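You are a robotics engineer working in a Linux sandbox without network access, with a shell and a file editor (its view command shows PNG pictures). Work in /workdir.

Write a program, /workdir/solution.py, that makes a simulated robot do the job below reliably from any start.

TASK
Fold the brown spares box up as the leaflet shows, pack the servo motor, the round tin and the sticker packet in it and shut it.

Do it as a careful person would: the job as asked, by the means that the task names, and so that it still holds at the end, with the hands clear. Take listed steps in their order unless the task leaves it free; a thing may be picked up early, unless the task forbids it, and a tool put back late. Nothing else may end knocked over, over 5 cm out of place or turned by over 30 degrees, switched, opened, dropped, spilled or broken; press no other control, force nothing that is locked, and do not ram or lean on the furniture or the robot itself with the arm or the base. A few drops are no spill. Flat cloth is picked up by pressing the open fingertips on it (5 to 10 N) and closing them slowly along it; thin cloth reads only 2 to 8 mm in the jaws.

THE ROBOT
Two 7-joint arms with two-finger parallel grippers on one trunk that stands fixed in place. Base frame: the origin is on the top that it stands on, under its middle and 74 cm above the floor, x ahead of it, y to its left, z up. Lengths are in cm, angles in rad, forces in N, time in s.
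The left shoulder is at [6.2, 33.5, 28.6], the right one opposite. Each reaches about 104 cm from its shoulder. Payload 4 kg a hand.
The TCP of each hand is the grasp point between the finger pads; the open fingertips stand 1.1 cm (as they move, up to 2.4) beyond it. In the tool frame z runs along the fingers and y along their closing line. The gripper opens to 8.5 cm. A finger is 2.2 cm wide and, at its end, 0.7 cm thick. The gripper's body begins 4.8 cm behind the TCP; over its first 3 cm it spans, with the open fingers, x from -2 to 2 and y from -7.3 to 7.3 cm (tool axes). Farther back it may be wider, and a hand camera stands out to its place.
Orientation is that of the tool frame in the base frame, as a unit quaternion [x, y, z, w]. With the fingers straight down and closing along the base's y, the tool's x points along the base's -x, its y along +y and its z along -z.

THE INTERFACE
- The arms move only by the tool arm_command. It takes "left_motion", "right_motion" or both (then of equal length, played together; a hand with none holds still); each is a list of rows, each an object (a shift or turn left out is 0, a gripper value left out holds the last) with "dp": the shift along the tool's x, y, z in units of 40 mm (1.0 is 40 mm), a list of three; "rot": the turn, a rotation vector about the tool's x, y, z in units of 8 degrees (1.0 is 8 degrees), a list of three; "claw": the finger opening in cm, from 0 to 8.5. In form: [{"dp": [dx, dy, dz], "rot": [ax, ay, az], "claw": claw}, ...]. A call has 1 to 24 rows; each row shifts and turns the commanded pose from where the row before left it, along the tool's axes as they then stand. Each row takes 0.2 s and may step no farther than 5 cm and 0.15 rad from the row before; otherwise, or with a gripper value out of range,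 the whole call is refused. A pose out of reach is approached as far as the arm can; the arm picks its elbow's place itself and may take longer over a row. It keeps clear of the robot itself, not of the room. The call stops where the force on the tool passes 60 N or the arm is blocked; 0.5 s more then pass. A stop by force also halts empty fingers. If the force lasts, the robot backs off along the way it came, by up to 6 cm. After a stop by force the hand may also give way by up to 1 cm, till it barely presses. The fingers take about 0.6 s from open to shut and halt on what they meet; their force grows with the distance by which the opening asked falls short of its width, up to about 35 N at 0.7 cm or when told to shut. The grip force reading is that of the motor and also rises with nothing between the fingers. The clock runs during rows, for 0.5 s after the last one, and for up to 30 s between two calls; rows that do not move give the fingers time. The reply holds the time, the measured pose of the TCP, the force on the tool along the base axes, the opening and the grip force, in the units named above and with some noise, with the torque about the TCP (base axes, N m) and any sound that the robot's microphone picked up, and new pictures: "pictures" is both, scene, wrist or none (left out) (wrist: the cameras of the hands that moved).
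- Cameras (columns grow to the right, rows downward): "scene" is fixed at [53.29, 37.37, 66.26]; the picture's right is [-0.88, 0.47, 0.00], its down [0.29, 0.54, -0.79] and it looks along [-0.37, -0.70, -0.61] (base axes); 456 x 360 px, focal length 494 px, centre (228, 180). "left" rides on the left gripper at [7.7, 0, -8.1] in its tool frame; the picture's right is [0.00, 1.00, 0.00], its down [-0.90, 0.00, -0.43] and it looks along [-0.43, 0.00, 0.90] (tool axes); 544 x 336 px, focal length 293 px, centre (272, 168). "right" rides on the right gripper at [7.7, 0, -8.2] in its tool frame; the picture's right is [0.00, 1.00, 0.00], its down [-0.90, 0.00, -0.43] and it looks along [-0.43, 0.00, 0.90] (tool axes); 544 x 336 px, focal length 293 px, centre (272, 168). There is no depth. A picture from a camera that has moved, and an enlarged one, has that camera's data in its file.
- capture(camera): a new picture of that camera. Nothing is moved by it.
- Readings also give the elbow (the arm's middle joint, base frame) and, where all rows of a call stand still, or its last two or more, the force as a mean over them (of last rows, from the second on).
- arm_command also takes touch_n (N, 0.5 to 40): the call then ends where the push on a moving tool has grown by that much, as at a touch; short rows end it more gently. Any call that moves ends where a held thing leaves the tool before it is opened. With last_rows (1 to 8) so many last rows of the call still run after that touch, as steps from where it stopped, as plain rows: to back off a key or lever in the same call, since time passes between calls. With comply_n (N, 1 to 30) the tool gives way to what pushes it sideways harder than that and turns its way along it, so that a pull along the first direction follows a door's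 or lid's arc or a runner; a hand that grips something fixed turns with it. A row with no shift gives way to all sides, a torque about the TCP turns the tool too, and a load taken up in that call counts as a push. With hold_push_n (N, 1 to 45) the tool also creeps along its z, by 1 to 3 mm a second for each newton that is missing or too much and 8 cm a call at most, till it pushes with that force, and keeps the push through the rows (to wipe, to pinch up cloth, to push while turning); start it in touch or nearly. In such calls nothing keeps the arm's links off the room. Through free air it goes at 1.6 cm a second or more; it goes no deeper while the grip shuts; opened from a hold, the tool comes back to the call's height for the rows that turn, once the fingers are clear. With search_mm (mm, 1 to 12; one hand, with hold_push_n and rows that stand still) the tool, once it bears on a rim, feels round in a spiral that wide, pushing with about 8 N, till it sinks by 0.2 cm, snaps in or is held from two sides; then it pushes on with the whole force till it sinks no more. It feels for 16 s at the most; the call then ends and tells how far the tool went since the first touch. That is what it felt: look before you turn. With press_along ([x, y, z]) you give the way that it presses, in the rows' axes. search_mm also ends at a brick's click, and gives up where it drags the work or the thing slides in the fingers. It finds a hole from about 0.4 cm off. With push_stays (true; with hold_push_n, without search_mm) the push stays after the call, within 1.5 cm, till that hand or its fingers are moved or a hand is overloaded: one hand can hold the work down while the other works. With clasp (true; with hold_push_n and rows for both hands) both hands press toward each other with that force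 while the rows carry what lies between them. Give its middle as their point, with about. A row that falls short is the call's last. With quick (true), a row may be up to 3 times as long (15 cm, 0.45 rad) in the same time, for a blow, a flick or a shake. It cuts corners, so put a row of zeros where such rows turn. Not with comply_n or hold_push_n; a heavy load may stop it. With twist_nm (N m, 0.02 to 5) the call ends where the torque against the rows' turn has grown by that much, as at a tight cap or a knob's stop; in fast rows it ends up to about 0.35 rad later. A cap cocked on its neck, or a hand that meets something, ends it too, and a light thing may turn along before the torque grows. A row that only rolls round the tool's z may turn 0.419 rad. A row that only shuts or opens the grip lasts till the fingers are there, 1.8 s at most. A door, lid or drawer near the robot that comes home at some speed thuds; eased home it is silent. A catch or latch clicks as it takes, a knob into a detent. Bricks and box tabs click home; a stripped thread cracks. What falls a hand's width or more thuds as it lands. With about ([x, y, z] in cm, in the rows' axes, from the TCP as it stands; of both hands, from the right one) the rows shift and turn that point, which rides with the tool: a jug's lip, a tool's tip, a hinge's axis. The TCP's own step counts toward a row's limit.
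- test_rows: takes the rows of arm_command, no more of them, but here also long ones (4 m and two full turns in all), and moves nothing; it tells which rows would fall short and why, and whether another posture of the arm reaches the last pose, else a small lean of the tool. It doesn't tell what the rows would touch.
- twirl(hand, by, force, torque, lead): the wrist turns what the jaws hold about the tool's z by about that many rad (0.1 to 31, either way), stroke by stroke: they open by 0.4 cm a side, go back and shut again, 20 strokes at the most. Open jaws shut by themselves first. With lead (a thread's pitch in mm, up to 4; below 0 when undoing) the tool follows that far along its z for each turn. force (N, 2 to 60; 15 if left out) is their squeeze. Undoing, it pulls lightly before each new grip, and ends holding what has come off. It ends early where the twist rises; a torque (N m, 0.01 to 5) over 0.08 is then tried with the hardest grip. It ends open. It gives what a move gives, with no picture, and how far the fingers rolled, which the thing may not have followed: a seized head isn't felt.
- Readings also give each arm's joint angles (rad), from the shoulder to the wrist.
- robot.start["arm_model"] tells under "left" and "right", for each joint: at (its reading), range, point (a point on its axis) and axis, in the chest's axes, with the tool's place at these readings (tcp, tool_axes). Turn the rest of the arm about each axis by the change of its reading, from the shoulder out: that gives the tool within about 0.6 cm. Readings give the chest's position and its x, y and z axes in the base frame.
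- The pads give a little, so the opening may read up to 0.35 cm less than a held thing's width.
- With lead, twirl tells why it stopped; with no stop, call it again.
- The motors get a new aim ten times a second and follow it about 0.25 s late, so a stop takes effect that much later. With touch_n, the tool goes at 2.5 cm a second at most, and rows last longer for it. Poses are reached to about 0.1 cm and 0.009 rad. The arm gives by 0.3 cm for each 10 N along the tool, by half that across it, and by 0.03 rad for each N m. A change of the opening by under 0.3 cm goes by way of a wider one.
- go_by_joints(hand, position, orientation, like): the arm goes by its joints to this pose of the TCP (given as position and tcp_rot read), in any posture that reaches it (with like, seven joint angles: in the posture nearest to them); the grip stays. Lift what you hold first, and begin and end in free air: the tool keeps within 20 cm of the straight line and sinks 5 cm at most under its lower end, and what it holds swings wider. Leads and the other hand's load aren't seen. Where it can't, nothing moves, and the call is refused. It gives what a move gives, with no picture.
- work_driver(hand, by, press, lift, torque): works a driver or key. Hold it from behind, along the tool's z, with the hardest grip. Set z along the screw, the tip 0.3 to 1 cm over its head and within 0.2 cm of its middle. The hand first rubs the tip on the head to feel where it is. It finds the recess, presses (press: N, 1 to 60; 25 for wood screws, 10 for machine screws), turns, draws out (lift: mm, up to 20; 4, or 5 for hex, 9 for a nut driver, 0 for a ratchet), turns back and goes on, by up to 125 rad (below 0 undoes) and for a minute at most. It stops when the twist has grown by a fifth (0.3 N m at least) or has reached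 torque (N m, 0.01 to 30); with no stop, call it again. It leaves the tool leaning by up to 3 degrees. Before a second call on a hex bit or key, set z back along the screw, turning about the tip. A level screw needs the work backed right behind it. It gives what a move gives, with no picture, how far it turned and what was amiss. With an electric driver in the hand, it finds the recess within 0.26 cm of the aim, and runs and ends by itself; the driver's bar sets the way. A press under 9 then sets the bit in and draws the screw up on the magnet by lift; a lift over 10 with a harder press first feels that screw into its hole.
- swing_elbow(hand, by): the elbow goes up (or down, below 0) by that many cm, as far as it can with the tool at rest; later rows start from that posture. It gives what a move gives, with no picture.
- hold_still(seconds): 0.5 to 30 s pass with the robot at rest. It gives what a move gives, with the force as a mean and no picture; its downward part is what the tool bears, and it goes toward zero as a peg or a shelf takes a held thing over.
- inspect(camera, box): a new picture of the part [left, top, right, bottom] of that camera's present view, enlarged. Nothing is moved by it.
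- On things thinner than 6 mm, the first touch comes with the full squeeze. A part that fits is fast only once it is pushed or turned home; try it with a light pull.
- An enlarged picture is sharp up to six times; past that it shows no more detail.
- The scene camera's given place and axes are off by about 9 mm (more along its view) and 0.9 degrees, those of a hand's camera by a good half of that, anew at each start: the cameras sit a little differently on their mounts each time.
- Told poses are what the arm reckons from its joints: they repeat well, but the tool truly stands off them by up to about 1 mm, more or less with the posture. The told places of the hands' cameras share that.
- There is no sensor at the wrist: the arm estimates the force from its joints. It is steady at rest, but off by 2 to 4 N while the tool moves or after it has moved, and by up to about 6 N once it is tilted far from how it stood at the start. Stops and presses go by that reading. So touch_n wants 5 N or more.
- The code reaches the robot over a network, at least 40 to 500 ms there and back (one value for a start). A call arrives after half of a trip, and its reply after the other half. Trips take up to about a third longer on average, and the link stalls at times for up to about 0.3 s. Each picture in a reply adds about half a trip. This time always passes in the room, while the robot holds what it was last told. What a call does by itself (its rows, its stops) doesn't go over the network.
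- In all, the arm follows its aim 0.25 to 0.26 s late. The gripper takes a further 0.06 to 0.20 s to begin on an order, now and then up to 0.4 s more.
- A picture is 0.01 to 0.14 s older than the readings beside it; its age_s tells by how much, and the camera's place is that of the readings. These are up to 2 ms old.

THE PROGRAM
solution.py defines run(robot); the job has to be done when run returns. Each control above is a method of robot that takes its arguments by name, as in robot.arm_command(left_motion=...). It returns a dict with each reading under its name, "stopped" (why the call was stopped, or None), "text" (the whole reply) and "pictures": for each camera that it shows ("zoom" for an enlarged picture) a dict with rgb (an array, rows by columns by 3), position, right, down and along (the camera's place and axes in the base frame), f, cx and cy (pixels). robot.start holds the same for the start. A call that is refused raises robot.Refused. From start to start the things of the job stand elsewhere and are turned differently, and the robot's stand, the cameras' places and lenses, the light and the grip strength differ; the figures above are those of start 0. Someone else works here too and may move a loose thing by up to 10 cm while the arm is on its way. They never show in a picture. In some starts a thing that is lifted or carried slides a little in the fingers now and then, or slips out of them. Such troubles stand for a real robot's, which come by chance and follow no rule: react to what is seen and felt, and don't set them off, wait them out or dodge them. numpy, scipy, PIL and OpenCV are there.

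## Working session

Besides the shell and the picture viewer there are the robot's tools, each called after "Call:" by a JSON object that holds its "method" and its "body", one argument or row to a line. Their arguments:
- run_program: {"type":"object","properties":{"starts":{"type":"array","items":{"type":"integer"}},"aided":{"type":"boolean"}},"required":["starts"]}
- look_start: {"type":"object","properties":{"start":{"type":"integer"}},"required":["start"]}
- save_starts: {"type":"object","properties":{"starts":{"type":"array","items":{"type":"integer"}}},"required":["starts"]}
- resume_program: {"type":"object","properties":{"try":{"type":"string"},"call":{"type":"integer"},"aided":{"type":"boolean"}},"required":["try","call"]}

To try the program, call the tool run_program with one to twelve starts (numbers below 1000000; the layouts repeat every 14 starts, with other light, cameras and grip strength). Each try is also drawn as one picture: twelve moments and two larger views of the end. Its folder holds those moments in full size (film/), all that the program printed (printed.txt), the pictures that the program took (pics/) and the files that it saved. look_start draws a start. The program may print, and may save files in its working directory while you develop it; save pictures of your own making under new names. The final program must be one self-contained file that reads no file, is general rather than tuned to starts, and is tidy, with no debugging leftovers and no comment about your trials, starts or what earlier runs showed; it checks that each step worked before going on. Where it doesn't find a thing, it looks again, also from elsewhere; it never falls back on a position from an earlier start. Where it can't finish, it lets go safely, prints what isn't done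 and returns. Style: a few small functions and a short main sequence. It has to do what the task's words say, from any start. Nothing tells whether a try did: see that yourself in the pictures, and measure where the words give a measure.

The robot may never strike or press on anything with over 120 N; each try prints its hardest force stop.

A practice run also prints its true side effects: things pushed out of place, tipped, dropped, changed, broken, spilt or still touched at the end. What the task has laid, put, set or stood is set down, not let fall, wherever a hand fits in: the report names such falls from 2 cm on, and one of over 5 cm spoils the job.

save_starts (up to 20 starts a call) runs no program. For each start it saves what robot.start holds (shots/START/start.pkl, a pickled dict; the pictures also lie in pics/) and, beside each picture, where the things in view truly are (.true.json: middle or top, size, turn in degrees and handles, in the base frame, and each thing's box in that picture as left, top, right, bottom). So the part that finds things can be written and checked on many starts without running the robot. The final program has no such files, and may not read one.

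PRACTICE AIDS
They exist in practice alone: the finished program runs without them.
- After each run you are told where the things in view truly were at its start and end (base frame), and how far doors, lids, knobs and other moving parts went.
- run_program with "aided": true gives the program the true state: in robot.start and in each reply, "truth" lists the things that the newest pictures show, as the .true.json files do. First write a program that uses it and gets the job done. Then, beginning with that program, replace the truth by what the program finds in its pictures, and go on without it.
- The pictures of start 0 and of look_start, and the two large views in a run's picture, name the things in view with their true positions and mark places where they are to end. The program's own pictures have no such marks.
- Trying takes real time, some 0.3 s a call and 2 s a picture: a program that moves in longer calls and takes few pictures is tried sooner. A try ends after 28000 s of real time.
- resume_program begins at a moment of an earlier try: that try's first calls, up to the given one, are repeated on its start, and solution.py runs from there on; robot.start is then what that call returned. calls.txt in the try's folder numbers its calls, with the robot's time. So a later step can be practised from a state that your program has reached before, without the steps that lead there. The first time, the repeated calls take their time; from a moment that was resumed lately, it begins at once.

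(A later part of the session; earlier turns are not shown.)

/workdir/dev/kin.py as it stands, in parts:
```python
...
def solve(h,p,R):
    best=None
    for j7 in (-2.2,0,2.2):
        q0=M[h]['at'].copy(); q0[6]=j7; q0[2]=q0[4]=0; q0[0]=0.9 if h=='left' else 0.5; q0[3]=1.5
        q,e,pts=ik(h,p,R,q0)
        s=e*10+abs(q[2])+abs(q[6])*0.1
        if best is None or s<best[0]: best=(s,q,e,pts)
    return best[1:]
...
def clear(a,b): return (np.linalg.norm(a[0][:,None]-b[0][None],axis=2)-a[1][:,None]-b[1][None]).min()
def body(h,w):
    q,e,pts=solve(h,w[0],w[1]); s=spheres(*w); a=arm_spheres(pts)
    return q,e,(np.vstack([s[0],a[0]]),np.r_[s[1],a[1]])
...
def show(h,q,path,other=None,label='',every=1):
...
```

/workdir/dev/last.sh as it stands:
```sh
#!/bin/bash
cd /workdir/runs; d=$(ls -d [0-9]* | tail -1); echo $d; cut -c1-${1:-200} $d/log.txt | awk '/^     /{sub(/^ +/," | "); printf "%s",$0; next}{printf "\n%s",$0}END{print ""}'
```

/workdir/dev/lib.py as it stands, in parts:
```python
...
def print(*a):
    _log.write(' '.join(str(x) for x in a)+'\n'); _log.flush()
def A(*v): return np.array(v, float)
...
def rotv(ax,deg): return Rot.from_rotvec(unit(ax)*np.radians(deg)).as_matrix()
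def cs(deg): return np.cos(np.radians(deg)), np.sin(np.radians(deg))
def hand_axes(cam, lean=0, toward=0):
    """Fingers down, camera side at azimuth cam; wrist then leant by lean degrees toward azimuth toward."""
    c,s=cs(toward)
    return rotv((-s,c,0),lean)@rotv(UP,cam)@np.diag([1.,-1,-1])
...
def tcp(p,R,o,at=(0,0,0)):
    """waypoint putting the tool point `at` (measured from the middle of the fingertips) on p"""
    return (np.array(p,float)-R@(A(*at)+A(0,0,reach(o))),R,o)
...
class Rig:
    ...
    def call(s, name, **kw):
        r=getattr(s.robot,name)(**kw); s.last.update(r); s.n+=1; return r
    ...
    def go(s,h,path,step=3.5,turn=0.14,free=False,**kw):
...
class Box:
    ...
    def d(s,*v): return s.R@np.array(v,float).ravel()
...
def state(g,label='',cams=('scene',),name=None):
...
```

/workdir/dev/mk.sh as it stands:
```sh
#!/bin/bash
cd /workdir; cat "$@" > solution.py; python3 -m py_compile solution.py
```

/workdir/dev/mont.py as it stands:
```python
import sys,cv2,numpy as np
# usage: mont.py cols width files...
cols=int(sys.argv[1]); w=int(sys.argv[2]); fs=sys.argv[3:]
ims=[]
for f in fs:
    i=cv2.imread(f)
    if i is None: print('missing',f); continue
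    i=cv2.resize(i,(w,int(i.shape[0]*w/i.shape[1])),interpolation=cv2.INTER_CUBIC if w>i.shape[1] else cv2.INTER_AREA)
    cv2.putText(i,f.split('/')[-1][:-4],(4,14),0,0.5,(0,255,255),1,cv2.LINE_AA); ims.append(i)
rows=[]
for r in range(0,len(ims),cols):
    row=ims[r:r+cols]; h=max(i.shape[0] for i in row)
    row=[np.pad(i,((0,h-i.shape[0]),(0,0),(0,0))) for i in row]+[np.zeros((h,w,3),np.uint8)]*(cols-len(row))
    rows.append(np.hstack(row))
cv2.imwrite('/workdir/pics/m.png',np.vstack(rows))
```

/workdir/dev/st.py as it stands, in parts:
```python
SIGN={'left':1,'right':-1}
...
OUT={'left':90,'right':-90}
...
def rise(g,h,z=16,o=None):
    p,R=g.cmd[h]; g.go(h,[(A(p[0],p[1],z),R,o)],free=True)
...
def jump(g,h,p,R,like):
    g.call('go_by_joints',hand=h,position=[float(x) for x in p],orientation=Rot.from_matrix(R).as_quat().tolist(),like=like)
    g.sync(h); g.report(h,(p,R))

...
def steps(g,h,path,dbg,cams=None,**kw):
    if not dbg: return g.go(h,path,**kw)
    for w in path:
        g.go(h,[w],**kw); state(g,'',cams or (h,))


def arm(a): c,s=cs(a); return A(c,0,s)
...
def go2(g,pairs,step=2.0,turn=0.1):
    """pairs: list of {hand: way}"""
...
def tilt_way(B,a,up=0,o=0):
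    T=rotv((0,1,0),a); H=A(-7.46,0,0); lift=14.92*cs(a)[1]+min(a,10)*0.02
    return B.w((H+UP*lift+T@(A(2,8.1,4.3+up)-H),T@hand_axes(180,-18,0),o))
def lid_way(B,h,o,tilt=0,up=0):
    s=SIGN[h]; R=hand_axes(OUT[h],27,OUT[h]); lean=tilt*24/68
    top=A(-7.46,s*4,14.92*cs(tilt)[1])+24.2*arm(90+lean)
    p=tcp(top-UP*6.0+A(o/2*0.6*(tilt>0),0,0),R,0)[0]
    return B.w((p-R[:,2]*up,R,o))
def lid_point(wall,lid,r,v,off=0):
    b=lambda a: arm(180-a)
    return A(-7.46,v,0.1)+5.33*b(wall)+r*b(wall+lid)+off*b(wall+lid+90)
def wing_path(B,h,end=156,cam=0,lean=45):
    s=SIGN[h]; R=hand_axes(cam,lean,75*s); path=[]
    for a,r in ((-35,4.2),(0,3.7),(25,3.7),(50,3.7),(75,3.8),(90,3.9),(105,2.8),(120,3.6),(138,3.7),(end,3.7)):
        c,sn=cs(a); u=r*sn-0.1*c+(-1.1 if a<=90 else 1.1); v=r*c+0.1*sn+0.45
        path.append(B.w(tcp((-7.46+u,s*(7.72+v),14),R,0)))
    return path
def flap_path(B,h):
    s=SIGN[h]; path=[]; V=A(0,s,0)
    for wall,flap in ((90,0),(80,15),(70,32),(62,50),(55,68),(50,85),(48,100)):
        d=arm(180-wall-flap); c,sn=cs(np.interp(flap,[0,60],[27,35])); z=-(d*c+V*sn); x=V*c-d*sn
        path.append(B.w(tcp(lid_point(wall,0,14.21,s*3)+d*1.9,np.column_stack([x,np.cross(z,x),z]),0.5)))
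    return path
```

Call:
{"method": "resume_program", "body": {
  "try": "019_start1",
  "call": 216,
  "aided": true
}}

```text
start 1: the program ran to its end; ended at 403 s after 36 calls; force stops 0; side effects: spares lid is still touched; spares flap is still touched; picture: runs/021_start1/film.png
truly, at the start (base frame, cm): brown spares box middle [25.2, -27.7, 0.1], turned 110.0 degrees; servo motor middle [40.3, -48.0, 1.0], turned -19.0 degrees; brown spares box inside top [25.1, -27.7, 0.2], turned 110.0 degrees; round tin middle [30.9, -51.2, 1.0], turned -116.0 degrees; sticker packet middle [19.1, -51.6, 0.9], turned -176.0 degrees; brown spares box right front ear middle [31.1, -14.2, 0.1], turned to -0.0 degrees (shut 90.0, open 0.0); brown spares box inner wall middle [40.1, -22.3, 0.1], turned to -0.0 degrees (shut 90.0, open 0.0); brown spares box wall top middle [37.5, -23.3, 0.1], turned to -0.0 degrees (shut 90.0, open 0.0); brown spares box front wall middle [34.7, -24.3, 0.1], turned to -0.0 degrees (shut 90.0, open 0.0); brown spares box right side middle [21.6, -17.6, 0.1], turned to -0.0 degrees (shut 90.0, open 0.0); red t-shirt middle [22.5, 19.8, 2.6], its own corners (two of the hem, then the upper outer ends) [[28.0, 22.1, 0.6], [25.4, 17.4, 0.2], [21.6, 23.1, 0.1], [22.6, 5.2, 0.7]], the middle of its top edge [18.5, 16.0, 0.2], 20% lying open; brown spares box left front ear middle [38.4, -34.3, 0.1], turned to -0.0 degrees (shut 90.0, open 0.0); brown spares box left side middle [28.9, -37.8, 0.1], turned to -0.0 degrees (shut 90.0, open 0.0); brown spares box right back ear middle [12.1, -21.0, 0.1], turned to 0.0 degrees (shut 90.0, open 0.0); brown spares box left back ear middle [19.4, -41.2, 0.1], turned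 to 0.0 degrees (shut 90.0, open 0.0); brown spares box back wall middle [15.7, -31.1, 0.1], turned to -0.0 degrees (shut 90.0, open 0.0)
truly, at the end (base frame, cm): brown spares box middle [36.8, -15.7, 0.6], turned 95.0 degrees; servo motor middle [40.3, -48.0, 1.0], turned -19.0 degrees; brown spares box inside top [36.7, -15.7, 0.7], turned 95.0 degrees; round tin middle [30.9, -51.2, 1.0], turned -116.0 degrees; sticker packet middle [19.1, -51.6, 0.9], turned -176.0 degrees; brown spares box right side middle [36.1, -7.6, 3.1], turned to 91.4 degrees (shut 90.0, open 0.0); brown spares box lid flap middle [27.3, -16.2, 21.2], turned to -7.0 degrees (shut 90.0, open 0.0); brown spares box right front ear middle [43.6, -9.9, 2.7], turned to 89.6 degrees (shut 90.0, open 0.0); brown spares box inner wall middle [43.8, -15.0, 3.0], turned to 89.6 degrees (shut 90.0, open 0.0); brown spares box wall top middle [44.2, -14.9, 5.6], turned to 89.6 degrees (shut 90.0, open 0.0); brown spares box left lid wing middle [27.5, -26.2, 12.5], turned to 0.1 degrees (shut 90.0, open 0.0); brown spares box front wall middle [44.3, -14.9, 2.9], turned to 89.5 degrees (shut 90.0, open 0.0); brown spares box right back ear middle [29.4, -11.1, 3.3], turned to 93.7 degrees (shut 90.0, open 0.0); brown spares box lid middle [26.6, -16.4, 11.9], turned to 48.3 degrees (shut 90.0, open 0.0); brown spares box back wall middle [27.6, -16.5, 2.9], turned to 45.4 degrees (shut 90.0, open 0.0); brown spares box left front ear middle [44.6, -20.1, 3.0], turned to 89.6 degrees (shut 90.0, open 0.0)
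truly, parts that move: brown spares box right front ear turns from 90 (shut) to 0 (open) degrees: -0 at the start, -0 to 89.6 on the way, 89.6 at the end; brown spares box inner wall turns from 90 (shut) to 0 (open) degrees: -0 at the start, -0 to 89.6 on the way, 89.6 at the end; brown spares box wall top turns from 90 (shut) to 0 (open) degrees: -0 at the start, -0 to 89.6 on the way, 89.6 at the end; brown spares box front wall turns from 90 (shut) to 0 (open) degrees: -0 at the start, -0 to 89.5 on the way, 89.5 at the end; brown spares box right side turns from 90 (shut) to 0 (open) degrees: -0 at the start, -0 to 91.4 on the way, 91.4 at the end; brown spares box left front ear turns from 90 (shut) to 0 (open) degrees: -0 at the start, -0 to 89.6 on the way, 89.6 at the end; brown spares box left side turns from 90 (shut) to 0 (open) degrees: -0 at the start, -0 to 89.3 on the way, 89.2 at the end; brown spares box right back ear turns from 90 (shut) to 0 (open) degrees: 0 at the start, 0 to 93.8 on the way, 93.7 at the end
```

```bash
cd /workdir; dev/last.sh; d=$(ls -d runs/[0-9]* | tail -1); python3 dev/mont.py 3 520 $d/{a,b,c}_scene.png $d/{a,b,c}_right.png; tail -1 $d/calls.txt
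```

```text
021_start1

[1] L 42.4,-11.9,20.0 o 0.0 q 1.3,0.7,1.1,1.6,-1.1,1.2,-1.6
[2] R 42.7,-19.2,20.0 o 4.0 q 0.0,0.3,0.0,2.0,-0.6,0.9,-1.2
[3] R 30.0,-36.0,36.0 o 4.0 q -0.3,-0.0,0.3,1.8,-0.4,1.6,-0.9
[4] L 37.8,-8.3,16.3 o 0.0 q 1.1,0.5,0.1,1.7,0.3,0.8,1.9
[5] L 37.7,-8.3,4.2 o 3.5 q 1.2,0.8,0.1,1.8,0.4,0.5,1.7
[6] L 37.7,-8.3,4.3 o 0.2 q 1.2,0.7,0.1,1.8,0.4,0.5,1.7 | grip S+=90 S-=89 BE+=94 BE-=92 FW=90 WT=90 IW=90 x=35.8 y=-16.4 z=0.1 yaw=90
[8] L 35.8,-8.3,6.8 o 0.2 q 0.5,1.3,-0.4,0.8,-0.2,1.7,2.4 | BW=-3 LID=-1 x=31.2 z=7.0 tilt=68
[10] R 21.1,-25.5,40.1 o 8.5 q -0.2,-0.4,0.1,1.9,-0.4,1.7,-1.3 | 
[13] R 21.1,-21.4,32.1 o 8.5 q -0.2,-0.4,-0.0,2.2,-0.5,1.4,-1.3 | FE+=90 | BW=6 LID=9 FLAP=2 x=32.9 z=6.1 tilt=54 | BW=21 LID=15 FLAP=4 x=34.3 z=4.9 tilt=40 | BW=31 LID=28 x=35.1 z=3.5 tilt=26 | BW=49 LID=30 FLAP=1 x=35.7 z=1.9 tilt=12 | S+=91 LID=44 W+=-2 x=36.6 z=0.5 yaw=93 tilt=2
[31] R 27.6,-21.3,20.3 e -0.7,0.2,0.0 F -10,-2,2 o 0.3 q -0.2,0.0,-0.1,2.4,-0.6,0.9,-1.0 | pinched S+=91 BE+=94 BE-=91 FW=90 WT=90 IW=90 BW=45 LID=48 W+=-2 FLAP=-6 x=36.9 y=-16.2 z=0.6 yaw=93 tilt=3
[34] L 38.2,-8.2,4.3 e 0.4,0.1,0.0 F 10,-1,-1 o 2.5 q 1.1,0.8,0.1,1.8,0.4,0.5,1.7 | let go S+=91 FE+=90 FE-=90 BE+=94 BE-=91 FW=90 WT=90 IW=90 BW=45 LID=48 W+=-1 FLAP=-7 x=36.8 y=-15.7 z=0.6 yaw=95 tilt=3
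252 403.1 s capture
```

View /workdir/pics/m.png

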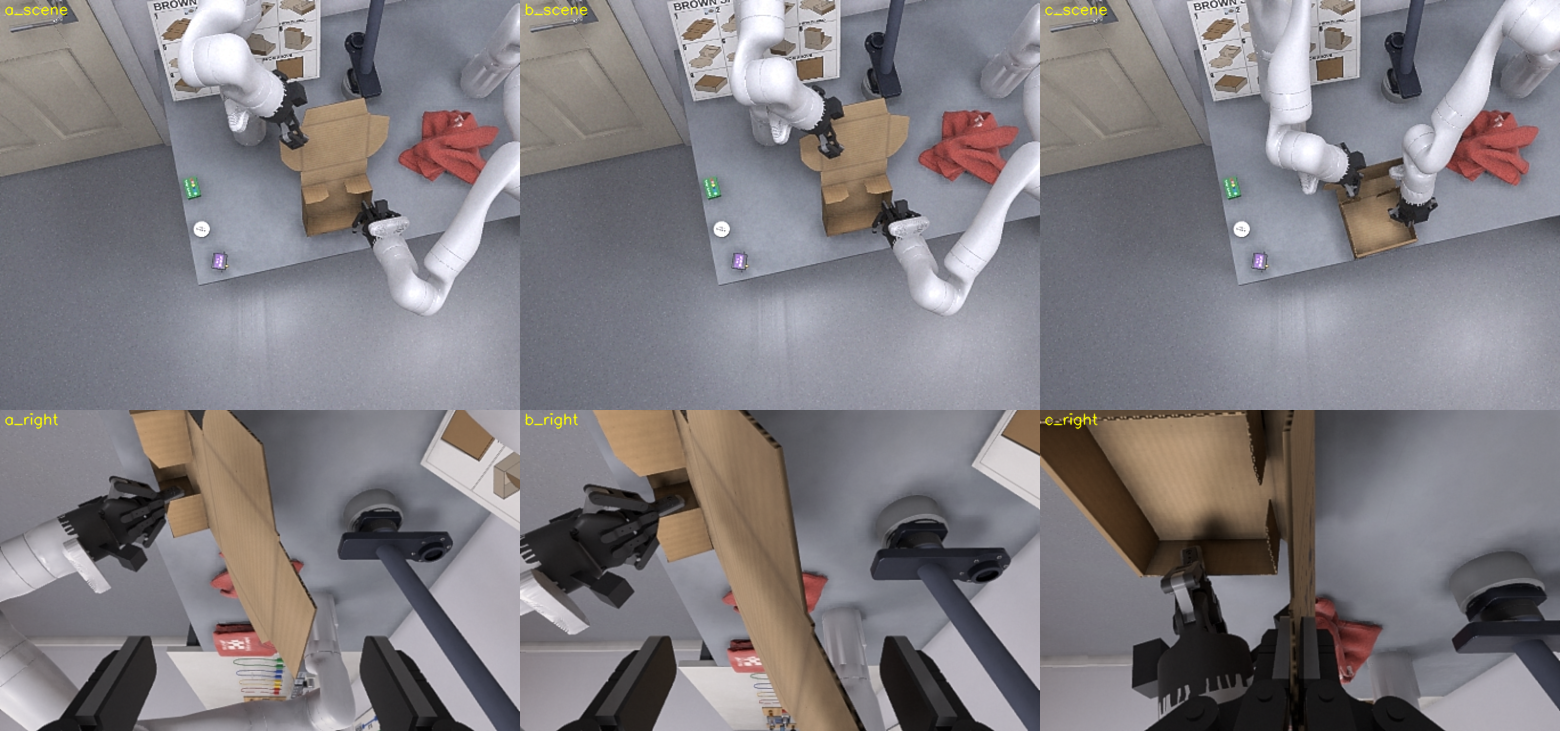

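```bash
cd /workdir; python3 - <<'E'
s=open('dev/st.py').read()
a=s.index('def lid_way'); b=s.index('def lid_point')
s=s[:a]+'''def lid_way(B,h,o,lift=0,du=0,up=0):
    s=SIGN[h]; R=hand_axes(OUT[h],27,OUT[h])
    p=tcp((-7.46+du,s*4,18.2+lift),R,0)[0]
    return B.w((p-R[:,2]*up,R,o))
def raise_lid(g,B):
    jump(g,'right',B.p(-5,-20,36),hand_axes(-90,27,-90),[-0.3,0,0,1.9,-0.4,1.3,-1.2])
    h='left'
    w=tilt_way(B,0,12,3.5); jump(g,h,w[0],w[1],[1.1,0.6,0,1.7,0.4,0.7,1.8])
    g.go(h,[tilt_way(B,0,5,3.5),tilt_way(B,0,0,3.5)],step=2)
    g.go(h,[tilt_way(B,0)]*4); state(g,'grip',(h,))
    g.go(h,[tilt_way(B,a) for a in (10,20,35,50,68)],step=1.5,turn=0.1); state(g,'',(h,))
    h='right'
    g.go(h,[lid_way(B,h,8.5,11.7,-7.3,9)])
    g.go(h,[lid_way(B,h,8.5,11.7,-7.3),lid_way(B,h,6,13,-4),lid_way(B,h,3,13.9,-1),lid_way(B,h,1.5,14,0)],step=1.5); state(g,'',(h,))
    g.go(h,[lid_way(B,h,0,14)]*4); state(g,'pinched',(h,))
    go2(g,[{'left':tilt_way(B,a),'right':lid_way(B,h,0,14.92*cs(a)[1]+0.35)} for a in (60,50,40,32,25)]); state(g,'',(h,'left'))
    w=tilt_way(B,25,0,3.5)
    g.go('left',[w]*3+[(w[0]-w[1][:,2]*6,w[1],3.5),(w[0]+B.d(6,8,14),w[1],3.5)]); state(g,'let go',(h,))
    g.go(h,[lid_way(B,h,0,0)],step=1); state(g,'down',(h,))
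WLIKE={'left':[0.5,0.4,0,2.2,-1.4,0.8,0.8],'right':[-0.6,0.4,0,2.2,-0.5,1.1,1.0]}
def fold_wing(g,h,B,dbg=False,wait=5,end=156):
    path=wing_path(B,h,end); s=SIGN[h]; p,R,o=path[0]
    jump(g,h,p+B.d(14,s*9,10),R,WLIKE[h])
    g.go(h,[(p+B.d(0,s*7,3),R,0),path[0]])
    steps(g,h,path[1:],dbg,step=1.0)
    g.call('hold_still',seconds=wait); state(g,'held',(h,))
    p,R,o=path[-1]
    g.go(h,[(p+B.d(4,0,0),R,0),(p+B.d(8,s*6,4),R,0)],step=2); state(g,'free',(h,))
'''+s[b:]
open('dev/st.py','w').write(s)
E
cat > dev/e10.py <<'E'
def main(robot):
    g=Rig(robot); B=Box((35.8,-16.4),0); g.verbose=1
    rise(g,'left',20); rise(g,'right',20)
    raise_lid(g,B); g.verbose=0
    fold_wing(g,'left',B,True)
    state(g,'end',('scene','right','left'),'a')
E
dev/mk.sh dev/lib.py dev/st.py dev/e10.py
```

```text
(no output)
```

Call:
{"method": "resume_program", "body": {
  "try": "019_start1",
  "call": 216,
  "aided": true
}}

```text
start 1: the program ran to its end; ended at 431 s after 48 calls; force stops 0; side effects: spares lid is still touched; spares flap is still touched; picture: runs/022_start1/film.png
truly, at the start (base frame, cm): brown spares box middle [25.2, -27.7, 0.1], turned 110.0 degrees; servo motor middle [40.3, -48.0, 1.0], turned -19.0 degrees; brown spares box inside top [25.1, -27.7, 0.2], turned 110.0 degrees; round tin middle [30.9, -51.2, 1.0], turned -116.0 degrees; sticker packet middle [19.1, -51.6, 0.9], turned -176.0 degrees; brown spares box right front ear middle [31.1, -14.2, 0.1], turned to -0.0 degrees (shut 90.0, open 0.0); brown spares box inner wall middle [40.1, -22.3, 0.1], turned to -0.0 degrees (shut 90.0, open 0.0); brown spares box wall top middle [37.5, -23.3, 0.1], turned to -0.0 degrees (shut 90.0, open 0.0); brown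 spares box front wall middle [34.7, -24.3, 0.1], turned to -0.0 degrees (shut 90.0, open 0.0); brown spares box right side middle [21.6, -17.6, 0.1], turned to -0.0 degrees (shut 90.0, open 0.0); red t-shirt middle [22.5, 19.8, 2.6], its own corners (two of the hem, then the upper outer ends) [[28.0, 22.1, 0.6], [25.4, 17.4, 0.2], [21.6, 23.1, 0.1], [22.6, 5.2, 0.7]], the middle of its top edge [18.5, 16.0, 0.2], 20% lying open; brown spares box left front ear middle [38.4, -34.3, 0.1], turned to -0.0 degrees (shut 90.0, open 0.0); brown spares box left side middle [28.9, -37.8, 0.1], turned to -0.0 degrees (shut 90.0, open 0.0); brown spares box right back ear middle [12.1, -21.0, 0.1], turned to 0.0 degrees (shut 90.0, open 0.0); brown spares box left back ear middle [19.4, -41.2, 0.1], turned to 0.0 degrees (shut 90.0, open 0.0); brown spares box back wall middle [15.7, -31.1, 0.1], turned to -0.0 degrees (shut 90.0, open 0.0)
truly, at the end (base frame, cm): brown spares box middle [37.1, -16.3, 0.1], turned 90.0 degrees; servo motor middle [40.3, -48.0, 1.0], turned -19.0 degrees; brown spares box inside top [36.9, -16.3, 0.2], turned 90.0 degrees; round tin middle [30.9, -51.2, 1.0], turned -116.0 degrees; sticker packet middle [19.1, -51.6, 0.9], turned -176.0 degrees; brown spares box lid flap middle [28.5, -16.3, 21.7], turned to 0.2 degrees (shut 90.0, open 0.0); brown spares box left lid wing middle [28.5, -26.1, 12.8], turned to 0.1 degrees (shut 90.0, open 0.0); brown spares box lid middle [28.5, -16.3, 12.4], turned to 11.0 degrees (shut 90.0, open 0.0); brown spares box right lid wing middle [30.6, -8.6, 12.8], turned to 91.0 degrees (shut 90.0, open 0.0); brown spares box right side middle [37.1, -8.2, 2.8], turned to 90.0 degrees (shut 90.0, open 0.0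); brown spares box left back ear middle [29.9, -21.6, 2.8], turned to 91.4 degrees (shut 90.0, open 0.0); brown spares box back wall middle [29.1, -16.3, 2.7], turned to 78.6 degrees (shut 90.0, open 0.0); brown spares box right front ear middle [44.3, -11.2, 2.7], turned to 89.6 degrees (shut 90.0, open 0.0); brown spares box wall top middle [44.3, -16.4, 5.4], turned to 89.5 degrees (shut 90.0, open 0.0); brown spares box left side middle [37.0, -24.5, 2.8], turned to 89.2 degrees (shut 90.0, open 0.0); brown spares box right back ear middle [30.0, -11.1, 2.7], turned to 93.7 degrees (shut 90.0, open 0.0)
truly, parts that move: brown spares box right front ear turns from 90 (shut) to 0 (open) degrees: -0 at the start, -0 to 89.6 on the way, 89.6 at the end; brown spares box inner wall turns from 90 (shut) to 0 (open) degrees: -0 at the start, -0 to 89.7 on the way, 89.7 at the end; brown spares box wall top turns from 90 (shut) to 0 (open) degrees: -0 at the start, -0 to 89.6 on the way, 89.5 at the end; brown spares box front wall turns from 90 (shut) to 0 (open) degrees: -0 at the start, -0 to 89.5 on the way, 89.5 at the end; brown spares box right side turns from 90 (shut) to 0 (open) degrees: -0 at the start, -0 to 90.3 on the way, 90 at the end; brown spares box left front ear turns from 90 (shut) to 0 (open) degrees: -0 at the start, -0 to -0 on the way, -0 at the end; brown spares box left side turns from 90 (shut) to 0 (open) degrees: -0 at the start, -0 to 89.3 on the way, 89.2 at the end; brown spares box right back ear turns from 90 (shut) to 0 (open) degrees: 0 at the start, 0 to 93.8 on the way, 93.7 at the end
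```

```bash
cd /workdir; dev/last.sh; d=$(ls -d runs/[0-9]* | tail -1); python3 dev/mont.py 3 520 $d/a_{scene,left,right}.png; tail -1 $d/calls.txt
```

```text
022_start1

[1] L 42.4,-11.9,20.0 o 0.0
[2] R 42.6,-19.1,20.0 o 4.0
[3] R 30.7,-36.4,36.0 o 4.0
[4] L 37.8,-8.3,16.2 o 0.0
[5] L 37.7,-8.3,4.3 o 3.5
[6] L 37.8,-8.3,4.3 o 0.2 | grip S+=90 S-=89 BE+=94 BE-=92 FW=90 WT=90 IW=90 x=35.8 y=-16.4 z=0.1 yaw=90
[8] L 35.9,-8.3,7.0 o 0.2 | BW=-3 LID=-1 x=31.1 z=7.2 yaw=89 tilt=68
[10] R 21.1,-25.5,40.0 F 3,-1,-0 o 8.5
[11] R 28.4,-21.5,34.4 o 1.5 | FE+=90 BW=13 LID=10 FLAP=1 z=7.1 yaw=90
[13] R 28.4,-21.5,34.4 o 0.2 | pinched S+=90 S-=89 BE+=94 BE-=92 FW=90 WT=90 IW=90 BW=18 LID=5 FLAP=-1 x=31.3 y=-16.4 z=7.1 yaw=90 tilt=68
[15] L 38.7,-8.3,6.4 o 0.2
[15] R 28.4,-21.4,27.0 o 0.2 | BW=62 LID=3 x=35.2 z=3.5 tilt=25
[18] L 44.8,-0.2,20.4 o 3.5 | let go S+=90 S-=89 BE+=94 BE-=91 WT=90 IW=90 BW=56 LID=7 FLAP=-0 x=35.8 y=-16.4 z=3.4 yaw=90 tilt=27
[20] R 28.5,-21.4,20.3 o 0.2 | down S+=90 S-=89 BE+=94 BE-=91 WT=90 IW=90 BW=77 LID=13 x=37.2 y=-16.3 z=0.1 yaw=90 tilt=0 |  | BW=79 LID=10 W+=14 FLAP=1 x=37.4 y=-16.6 yaw=89 | W+=40 | BW=77 LID=12 W+=71 | W+=89 | BW=78 LID=11 W+=99 | W+=118 | W+=137 x=37.2 y=-16.4 yaw=90 | W+=156 | held S+=90 BE+=94 BE-=91 FW=90 WT=90 IW=90 BW=78 LID=12 W+=155 x=37.1 y=-16.4 z=0.1 yaw=90 | free S+=90 S-=89 FE+=90 BE+=94 BE-=91 WT=90 BW=79 LID=11 W+=91 x=37.1 y=-16.3 z=0.1 yaw=90 | end S+=90 S-=89 FE+=90 BE+=94 BE-=91 WT=90 BW=79 LID=11 W+=91 x=37.1 y=-16.3 z=0.1 yaw=90
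264 431.2 s capture
```

View /workdir/pics/m.png

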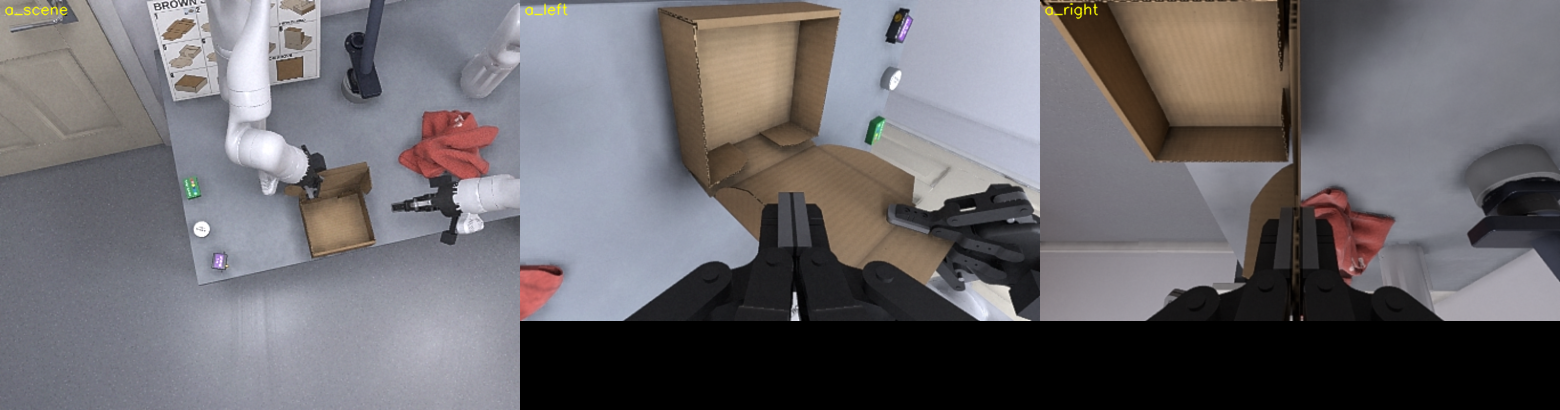

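```bash
cd /workdir; python3 - <<'E'
s=open('dev/st.py').read()
a=s.index('def flap_path')
s=s[:a]+'''def flap_path(B,h):
    s=SIGN[h]; path=[]; V=A(0,s,0)
    for wall,flap in ((90,0),(80,15),(70,32),(62,50),(54,68),(46,86),(40,100),(36,110)):
        d=arm(180-wall-flap); c,sn=cs(np.interp(flap,[0,60],[27,35])); z=-(d*c+V*sn); x=V*c-d*sn
        path.append(B.w(tcp(lid_point(wall,0,14.21,s*4)+d*1.6,np.column_stack([x,np.cross(z,x),z]),0.3)[:2]+(0,)))
    return path
def front_way(B,h,o,up=0):
    s=SIGN[h]; R=hand_axes(OUT[h],35,OUT[h])
    p=tcp((7.2,s*3.2,2.8),R,0)[0]
    return B.w((p-R[:,2]*up,R,o))
FLIKE={'left':[0.5,0.7,0,1.5,-0.3,0.8,-2.2],'right':[0,0.5,0,1.8,-0.7,0.9,-1.1]}
def grip_front(g,h,B):
    w=front_way(B,h,3.5,12); jump(g,h,w[0],w[1],FLIKE[h])
    g.go(h,[front_way(B,h,3.5,7),front_way(B,h,3.5)],step=2); g.go(h,[front_way(B,h,0)]*4)
def swap(g,B):
    w=lid_way(B,'left',3,0,0,11); jump(g,'left',w[0]+B.d(0,4,0),w[1],[0.9,0.3,0,2.0,-0.6,0.5,-2.1])
    g.go('left',[w,lid_way(B,'left',3)],step=2); g.go('left',[lid_way(B,'left',0)]*4); state(g,'both',('left',))
    g.go('right',[lid_way(B,'right',2.5)]*3+[lid_way(B,'right',2.5,0,0,10)]); state(g,'swapped',('left',))
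    p,R=g.cmd['right']; g.go('right',[(p+B.d(8,-6,0),R,0)])
'''
open('dev/st.py','w').write(s)
E
cat > /tmp/c4.py <<'E'
import sys; sys.path.insert(0,'/workdir/dev')
from kin import *
exec(open('/workdir/dev/st.py').read())
B=Box((37,-16.3),0)
for h in('left','right'):
    for up in (12,0): print(h,solve(h,*front_way(B,h,0,up)[:2])[:2])
show('left',[0.9,0.3,0,2.0,-0.6,0.5,-2.1],flap_path(B,'left'),front_way(B,'right',0))
print(clear(body('left',lid_way(B,'left',3))[2],body('right',lid_way(B,'right',0))[2]))
E
python3 /tmp/c4.py
cat > dev/e10.py <<'E'
def main(robot):
    g=Rig(robot); B=Box((35.8,-16.4),0); g.verbose=2
    swap(g,B); g.verbose=1
    fold_wing(g,'right',B)
    T=state(g,'',('right','left')); B2=Box(T['brown spares box']['centre'],T['brown spares box']['yaw']-90)
    g.verbose=2
    grip_front(g,'right',B2); state(g,'front',('right',))
    h='left'; P=flap_path(B2,h)
    g.go(h,[lid_way(B,h,1.2)]*3+[lid_way(B2,h,1.2),P[0][:2]+(1.2,)],step=1); g.go(h,[P[0]]*4); state(g,'flap',(h,'right'))
    g.verbose=1
    steps(g,h,P[1:],True,(h,'right'),step=1.5,turn=0.1)
    g.call('hold_still',seconds=4); state(g,'held',('scene',),'a')
    g.go(h,[P[-2],P[-3],P[-4]],step=1.5)
    p,R=g.cmd[h]; g.go(h,[(p,R,3)]*3+[(p-R[:,2]*8,R,3)],step=1.5)
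    state(g,'free',('scene','left','right'),'b')
E
dev/mk.sh dev/lib.py dev/st.py dev/e10.py
```

```text
left (array([ 0.48,  0.57,  0.  ,  1.87, -1.  ,  0.65, -1.24]), np.float64(2.3870724906870002e-14))
left (array([ 0.61,  0.82,  0.  ,  1.79, -1.3 ,  0.51, -1.01]), np.float64(3.736289186190688e-14))
right (array([-0.32,  0.53, -0.  ,  1.97, -0.71,  1.  , -0.75]), np.float64(5.304731599570566e-14))
right (array([-0.15,  0.74,  0.  ,  2.07, -1.02,  0.73, -0.51]), np.float64(4.448112941120076e-14))
 holder [-0.1  0.7  0.   2.1 -1.   0.7 -0.5] e=0.0
 l [ 30. -11.  23.] [ 0.9  0.3  0.   1.9 -0.5  0.6 -2.1] e=0.0 other 16.6 pole 19 elbow [14. 23. 69.]
 l [ 26. -11.  23.] [ 0.9  0.3 -0.   1.9 -0.6  0.7 -2.1] e=0.0 other 18.5 pole 19 elbow [14. 24. 69.]
 l [ 24. -11.  22.] [ 0.8  0.3 -0.1  2.  -0.8  0.7 -1.9] e=0.0 other 20.0 pole 17 elbow [15. 24. 69.]
 l [ 22. -11.  21.] [ 0.7  0.4 -0.1  2.  -1.   0.8 -1.8] e=0.0 other 20.3 pole 16 elbow [18. 23. 68.]
 l [ 20. -11.  19.] [ 0.6  0.5 -0.2  2.  -1.1  0.8 -1.7] e=0.0 other 19.6 pole 15 elbow [22. 22. 66.]
 l [ 18. -11.  17.] [ 0.6  0.6 -0.2  2.  -1.1  0.9 -1.7] e=0.0 other 18.8 pole 13 elbow [27. 20. 63.]
 l [ 17. -11.  15.] [ 0.5  0.7 -0.2  2.  -1.1  1.  -1.6] e=0.0 other 18.2 pole 12 elbow [30. 19. 60.]
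 l [ 17. -11.  14.] [ 0.5  0.8 -0.2  2.  -1.1  1.  -1.6] e=0.0 other 18.0 pole 11 elbow [33. 18. 57.]
6.890102021110232
```

```bash
cd /workdir; sed -i "s/^FLIKE=.*/FLIKE={'left':[0.5,0.6,0,1.9,-1.0,0.65,-1.2],'right':[-0.3,0.5,0,2.0,-0.7,1.0,-0.75]}/" dev/st.py; dev/mk.sh dev/lib.py dev/st.py dev/e10.py
```

```text
(no output)
```

Call:
{"method": "resume_program", "body": {
  "try": "022_start1",
  "call": 264,
  "aided": true
}}

```text
start 1: the program ran to its end; ended at 503 s after 52 calls; force stops 0; side effects: spares front is still touched; spares inner is still touched; picture: runs/023_start1/film.png
truly, at the start (base frame, cm): brown spares box middle [25.2, -27.7, 0.1], turned 110.0 degrees; servo motor middle [40.3, -48.0, 1.0], turned -19.0 degrees; brown spares box inside top [25.1, -27.7, 0.2], turned 110.0 degrees; round tin middle [30.9, -51.2, 1.0], turned -116.0 degrees; sticker packet middle [19.1, -51.6, 0.9], turned -176.0 degrees; brown spares box right front ear middle [31.1, -14.2, 0.1], turned to -0.0 degrees (shut 90.0, open 0.0); brown spares box inner wall middle [40.1, -22.3, 0.1], turned to -0.0 degrees (shut 90.0, open 0.0); brown spares box wall top middle [37.5, -23.3, 0.1], turned to -0.0 degrees (shut 90.0, open 0.0); brown spares box front wall middle [34.7, -24.3, 0.1], turned to -0.0 degrees (shut 90.0, open 0.0); brown spares box right side middle [21.6, -17.6, 0.1], turned to -0.0 degrees (shut 90.0, open 0.0); red t-shirt middle [22.5, 19.8, 2.6], its own corners (two of the hem, then the upper outer ends) [[28.0, 22.1, 0.6], [25.4, 17.4, 0.2], [21.6, 23.1, 0.1], [22.6, 5.2, 0.7]], the middle of its top edge [18.5, 16.0, 0.2], 20% lying open; brown spares box left front ear middle [38.4, -34.3, 0.1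], turned to -0.0 degrees (shut 90.0, open 0.0); brown spares box left side middle [28.9, -37.8, 0.1], turned to -0.0 degrees (shut 90.0, open 0.0); brown spares box right back ear middle [12.1, -21.0, 0.1], turned to 0.0 degrees (shut 90.0, open 0.0); brown spares box left back ear middle [19.4, -41.2, 0.1], turned to 0.0 degrees (shut 90.0, open 0.0); brown spares box back wall middle [15.7, -31.1, 0.1], turned to -0.0 degrees (shut 90.0, open 0.0)
truly, at the end (base frame, cm): brown spares box middle [36.9, -16.3, 0.1], turned 90.0 degrees; servo motor middle [40.3, -48.0, 1.0], turned -19.0 degrees; brown spares box inside top [36.7, -16.3, 0.2], turned 90.0 degrees; round tin middle [30.9, -51.2, 1.0], turned -116.0 degrees; sticker packet middle [19.1, -51.6, 0.9], turned -176.0 degrees; brown spares box left front ear middle [44.1, -21.5, 2.8], turned to 89.6 degrees (shut 90.0, open 0.0); brown spares box wall top middle [44.1, -16.3, 5.4], turned to 89.3 degrees (shut 90.0, open 0.0); brown spares box front wall middle [44.3, -16.3, 2.8], turned to 89.7 degrees (shut 90.0, open 0.0); brown spares box left side middle [36.9, -24.5, 2.8], turned to 89.2 degrees (shut 90.0, open 0.0); brown spares box left back ear middle [29.7, -21.7, 2.8], turned to 91.2 degrees (shut 90.0, open 0.0); brown spares box right side middle [36.8, -8.2, 2.8], turned to 89.9 degrees (shut 90.0, open 0.0); brown spares box right lid wing middle [19.8, -8.1, 8.8], turned to 76.6 degrees (shut 90.0, open 0.0); brown spares box right back ear middle [29.8, -11.1, 2.7], turned to 93.5 degrees (shut 90.0, open 0.0); brown spares box back wall middle [27.2, -16.3, 1.6], turned to 33.4 degrees (shut 90.0, open 0.0); brown spares box lid flap middle [13.3, -16.4, 13.0], turned to 62.7 degrees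 (shut 90.0, open 0.0); brown spares box lid middle [19.0, -16.4, 6.9], turned to -0.5 degrees (shut 90.0, open 0.0)
truly, parts that move: brown spares box right front ear turns from 90 (shut) to 0 (open) degrees: -0 at the start, -0 to 89.6 on the way, 89.6 at the end; brown spares box inner wall turns from 90 (shut) to 0 (open) degrees: -0 at the start, -0 to 91.2 on the way, 91.2 at the end; brown spares box wall top turns from 90 (shut) to 0 (open) degrees: -0 at the start, -0 to 89.6 on the way, 89.3 at the end; brown spares box front wall turns from 90 (shut) to 0 (open) degrees: -0 at the start, -0 to 90 on the way, 89.7 at the end; brown spares box right side turns from 90 (shut) to 0 (open) degrees: -0 at the start, -0 to 90.3 on the way, 89.9 at the end; brown spares box left front ear turns from 90 (shut) to 0 (open) degrees: -0 at the start, -0 to 89.6 on the way, 89.6 at the end; brown spares box left side turns from 90 (shut) to 0 (open) degrees: -0 at the start, -0 to 89.3 on the way, 89.2 at the end; brown spares box right back ear turns from 90 (shut) to 0 (open) degrees: 0 at the start, 0 to 93.8 on the way, 93.5 at the end
```

```bash
cd /workdir; dev/last.sh; d=$(ls -d runs/[0-9]* | tail -1); python3 dev/mont.py 2 520 $d/a_scene.png $d/b_{scene,left,right}.png; tail -1 $d/calls.txt
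```

```text
023_start1

[1] L 28.3,-2.4,30.1 o 0.0 q 0.7,0.1,-0.1,1.9,-0.4,0.9,-2.1
[2] L 28.3,-11.3,20.2 o 3.0 q 0.8,0.3,-0.2,1.9,-0.4,0.5,-2.2
[3] L 28.4,-11.3,20.3 o 0.2 q 0.8,0.3,-0.2,1.9,-0.4,0.5,-2.2 | both S+=90 S-=89 BE+=94 BE-=91 FW=90 WT=90 IW=90 BW=79 LID=11 W+=91 x=36.9 y=-16.3 z=0.1 yaw=90
[5] R 28.3,-26.1,29.2 o 2.5 q -0.4,-0.1,-0.1,2.1,-0.5,1.3,-1.1 | swapped S+=90 S-=89 BE+=94 BE-=91 FW=90 WT=90 IW=90 BW=79 LID=11 W+=91 x=36.9 y=-16.3 z=0.1 yaw=90
[7] R 36.4,-32.1,29.1 o 0.0 q -0.4,0.1,-0.0,1.9,-0.4,1.3,-1.0
[8] R 39.2,-38.5,25.7 F 3,-0,-1 o 0.0
[9] R 25.1,-29.5,15.6 o 0.0
[10] R 31.5,-22.9,15.6 F 4,-1,-1 o 0.0 | held S-=89 BE+=94 BE-=91 FW=90 WT=89 IW=90 BW=79 LID=11 W+=91 W-=152 x=36.9 y=-16.3 z=0.1 yaw=90
[13] R 39.5,-28.9,19.7 o 0.0 | free S+=90 S-=89 FE-=90 BE+=94 BE-=91 WT=89 BW=79 LID=11 W+=91 W-=89 x=36.9 y=-16.3 z=0.1 yaw=90 | 
[17] R 44.1,-27.7,14.5 o 0.0 q -0.3,0.5,0.0,2.0,-0.7,1.0,-0.7
[18] R 44.1,-20.8,4.8 o 3.5 q -0.2,0.7,-0.1,2.1,-1.0,0.7,-0.6
[19] R 44.1,-20.8,4.8 o 0.6 q -0.2,0.7,-0.1,2.1,-1.0,0.7,-0.6 | front S+=90 S-=89 FE-=90 BE-=91 FW=90 WT=89 IW=91 BW=80 LID=10 W+=91 W-=89 x=36.9 y=-16.3 z=0.1 yaw=90
[21] L 29.5,-11.2,23.4 o 1.2 q 0.8,0.3,-0.2,1.9,-0.4,0.6,-2.2
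[22] L 29.5,-11.2,23.4 o 0.2 q 0.8,0.3,-0.2,1.9,-0.4,0.6,-2.2 | flap S+=90 S-=89 FE-=90 BE-=91 FW=90 WT=89 IW=91 BW=85 LID=7 W+=91 W-=89 FLAP=-2 x=36.9 y=-16.3 z=0.1 yaw=90
[25] L 26.4,-11.1,23.0 o 0.2 | BW=74 LID=8 FLAP=12
[28] L 23.5,-11.0,22.0 F -2,-1,2 o 0.2 | LID=10 FLAP=29
[31] L 21.6,-11.0,20.7 F -3,-2,2 o 0.2 | BW=55 LID=9 FLAP=47 z=0.2
[34] L 19.8,-10.9,18.9 F -3,-2,2 o 0.2 | BW=49 LID=7 FLAP=66 z=0.1
[37] L 18.2,-10.9,16.8 F -4,-3,2 o 0.2 | BW=42 LID=5 FLAP=85
[40] L 17.2,-10.9,14.9 F -3,-2,1 o 0.2 | BW=37 LID=4 W+=86 FLAP=99
[43] L 16.6,-10.9,13.5 F -4,-3,0 o 0.2 | BW=33 W+=77 FLAP=109 | held S+=90 S-=89 FE-=90 BE-=91 FW=90 WT=89 BW=33 LID=4 W+=77 W-=89 FLAP=109 x=36.9 y=-16.3 z=0.1 yaw=90
[48] L 19.9,-10.9,18.9 F -4,-2,1 o 0.2
[49] L 23.3,-6.3,24.5 F -2,-2,-0 o 3.0 | free S+=90 S-=89 FE-=90 BE+=94 BE-=91 FW=90 WT=89 BW=33 LID=-0 W+=77 FLAP=63 x=36.9 y=-16.3 z=0.1 yaw=90
316 502.6 s capture
```

View /workdir/pics/m.png

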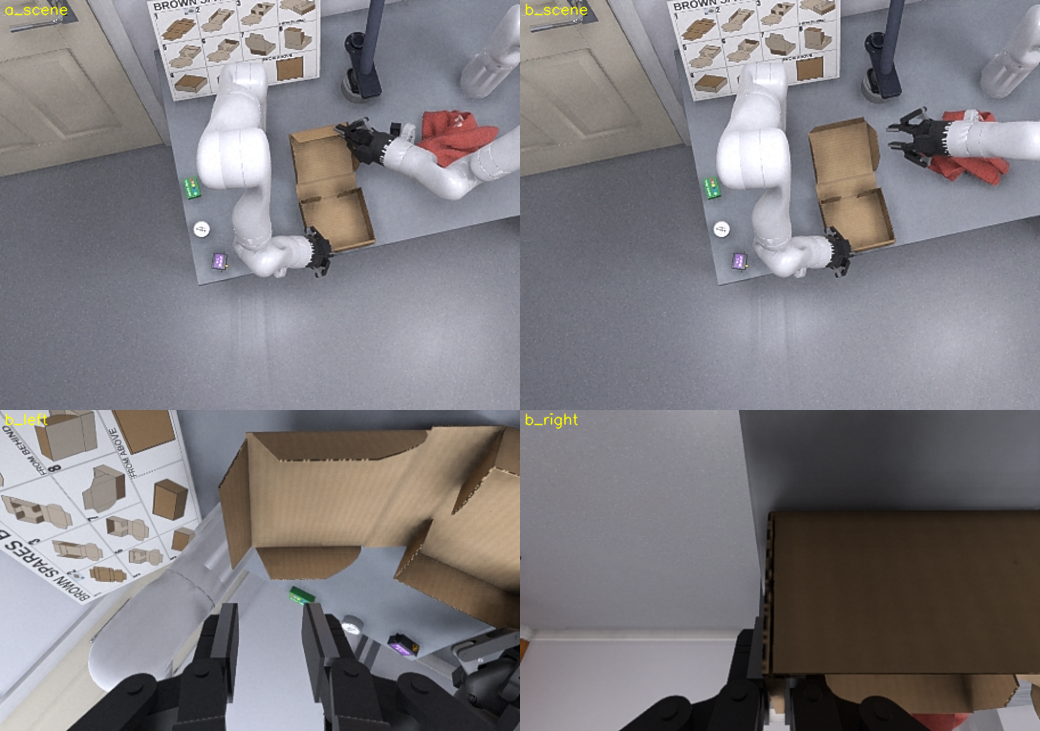

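```bash
cd /workdir; cat >> dev/st.py <<'E'
def corner_way(B,p,lean,o,v=5.3):
    """the rear pad's lower corner at p"""
    R=rotv((0,1,0),lean)@hand_axes(90,35,90)
    return B.w(tcp((p[0],v,p[2]),R,o,(1.1,-np.sign(R[0,1])*o/2,0)))
def close_paths(B):
    up=[corner_way(B,lid_point(33,0,14.3,0)+A(-2,0,dz),0,8.5) for dz in (7,-2.5)]
    up+=[corner_way(B,lid_point(a,0,14.3,0)+A(-0.1,0,-dz),0,8.5) for a,dz in ((33,2.5),(42,2.5),(52,2.5),(62,2.6),(72,3),(82,3.7),(90,4.3))]
    def top(e,a): return lid_point(90,90-e,14.21-a,0,-0.1)
    over=[corner_way(B,top(e,a),lean,8.5) for e,a,lean in ((80,4.2,0),(70,4.1,0),(60,3.9,0),(50,3.7,2),(40,3.5,5))]
    def span(e,f,a=3.4,r=3.0):
        p=top(e,a); q=lid_point(90,90-e,14.21,0)+r*arm(e-f)+0.1*arm(e-f+90); d=q-p
        return corner_way(B,p,np.degrees(np.arctan2(-d[2],d[0])),np.linalg.norm(d))
    tuck=[corner_way(B,top(32,3.4),5,8),corner_way(B,top(25,3.4),5,7)]+[span(e,f) for e,f in ((25,70),(25,85),(25,97),(25,108),(21,108),(17,106),(13,100))]
    p,R,o=tuck[-1]; lean=np.degrees(np.arctan2(*(B.R.T@-R[:,2])[[0,2]]))
    down=[corner_way(B,top(13,3.4),lean,5.2),corner_way(B,top(13,3.4),10,5.2),corner_way(B,top(13,3.4),0,5.2),corner_way(B,top(6,3.4),-4,5.2),corner_way(B,top(0,3.4),-6,5.2)]
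    return up,over,tuck,down
E
cat > /tmp/c4.py <<'E'
import sys; sys.path.insert(0,'/workdir/dev')
from kin import *
exec(open('/workdir/dev/st.py').read())
B=Box((36.9,-16.3),0)
up,over,tuck,down=close_paths(B)
q=show('left',[0.7,0.4,-0.1,2.0,-1.0,0.8,-1.8],up+over,front_way(B,'right',0),every=2)
show('left',q,tuck+down,B.w(tcp((-8.6,-1,4),hand_axes(-90),0)),every=2)
print([round(w[2],1) for w in tuck])
E
python3 /tmp/c4.py
cat > dev/e10.py <<'E'
def main(robot):
    g=Rig(robot); B=Box((36.9,-16.3),0); g.verbose=1; h='left'
    up,over,tuck,down=close_paths(B)
    g.go(h,up[:2],step=1.5); state(g,'go',(h,'right')); g.verbose=0
    steps(g,h,up[2:]+over,True,(h,),step=1.0); g.verbose=1
    state(g,'over',('scene',h,'right'),'a')
    r='right'
    g.go(r,[front_way(B,r,2.5)]*3+[front_way(B,r,2.5,12)]); state(g,'let go',(h,r))
    R=hand_axes(-90)
    g.go(r,[B.w(tcp((0,-18,16),R,0)),B.w(tcp((-10.5,-14,14),R,0)),B.w(tcp((-10.5,-1,12),R,0)),B.w(tcp((-10.5,-1,4),R,0)),B.w(tcp((-8.6,-1,4),R,0))]); state(g,'stop',(h,r))
    steps(g,h,tuck+down,True,(h,r),step=0.7,turn=0.06)
    state(g,'down',('scene',h,'right'),'b')
    rise(g,h,14); state(g,'free',(h,r)); rise(g,r,14)
    g.call('hold_still',seconds=10)
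    state(g,'end',('scene',h,'right'),'c')
E
dev/mk.sh dev/lib.py dev/st.py dev/e10.py
```

```text
 holder [-0.1  0.7  0.   2.1 -1.   0.7 -0.5] e=0.0
 l [ 15. -11.  19.] [ 1.   0.2 -0.2  2.3 -1.1  0.1 -1.8] e=0.0 other 16.9 pole 8 elbow [11. 25. 70.]
 l [ 17. -11.  10.] [ 0.5  0.8 -1.   2.3 -0.9 -0.5 -1.8] e=0.0 other 17.4 pole 6 elbow [32. 20. 59.]
 l [ 22. -11.  15.] [ 0.4  0.5 -0.8  2.2 -1.1 -0.1 -1.5] e=0.0 other 16.2 pole 11 elbow [25. 25. 65.]
 l [ 28. -11.  17.] [ 0.6  0.4 -0.4  2.1 -1.   0.3 -1.6] e=0.0 other 13.5 pole 17 elbow [20. 24. 67.]
 l [ 34. -11.  17.] [ 0.6  0.5 -0.3  2.  -0.9  0.4 -1.6] e=0.0 other 10.1 pole 23 elbow [22. 24. 66.]
 l [ 37. -11.  16.] [ 0.5  0.5 -0.2  1.9 -0.9  0.4 -1.5] e=0.0 other 8.8 pole 23 elbow [24. 23. 65.]
 l [ 40. -11.  15.] [ 0.5  0.6 -0.2  1.8 -0.8  0.5 -1.5] e=0.0 other 8.4 pole 23 elbow [27. 22. 63.]
 l [ 42. -11.  14.] [ 0.5  0.7 -0.2  1.8 -0.8  0.6 -1.5] e=0.0 other 8.6 pole 23 elbow [29. 22. 62.]
 holder [ 0.6  0.4  0.   2.4 -0.   0.3 -2.2] e=0.0
 l [ 43. -11.  13.] [ 0.5  0.7 -0.2  1.7 -0.8  0.6 -1.5] e=0.0 other 5.0 pole 23 elbow [30. 22. 61.]
 l [ 42. -11.  12.] [ 0.4  0.7 -0.2  1.7 -0.8  0.6 -1.5] e=0.0 other 5.6 pole 23 elbow [31. 22. 61.]
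 l [ 42. -11.  12.] [ 0.4  0.8 -0.2  1.6 -0.8  0.9 -1.7] e=0.0 other 5.8 pole 23 elbow [34. 21. 58.]
 l [ 42. -11.  11.] [ 0.4  0.9 -0.2  1.5 -0.8  1.  -1.7] e=0.0 other 6.2 pole 23 elbow [36. 21. 55.]
 l [ 43. -11.   9.] [ 0.4  1.  -0.2  1.4 -0.8  1.1 -1.8] e=0.0 other 7.1 pole 23 elbow [39. 20. 52.]
 l [ 43. -11.  10.] [ 0.4  0.8 -0.2  1.7 -0.8  0.6 -1.5] e=0.0 other 6.7 pole 23 elbow [33. 21. 59.]
 l [ 43. -11.   9.] [ 0.4  0.7 -0.4  1.9 -1.   0.2 -1.3] e=0.0 other 6.2 pole 23 elbow [32. 23. 60.]
 l [ 43. -11.   8.] [ 0.3  0.8 -0.5  1.9 -1.   0.1 -1.2] e=0.0 other 6.3 pole 23 elbow [34. 24. 59.]
[8, 7, np.float64(5.4), np.float64(4.9), np.float64(4.4), np.float64(3.9), np.float64(3.9), np.float64(4.0), np.float64(4.3)]
```

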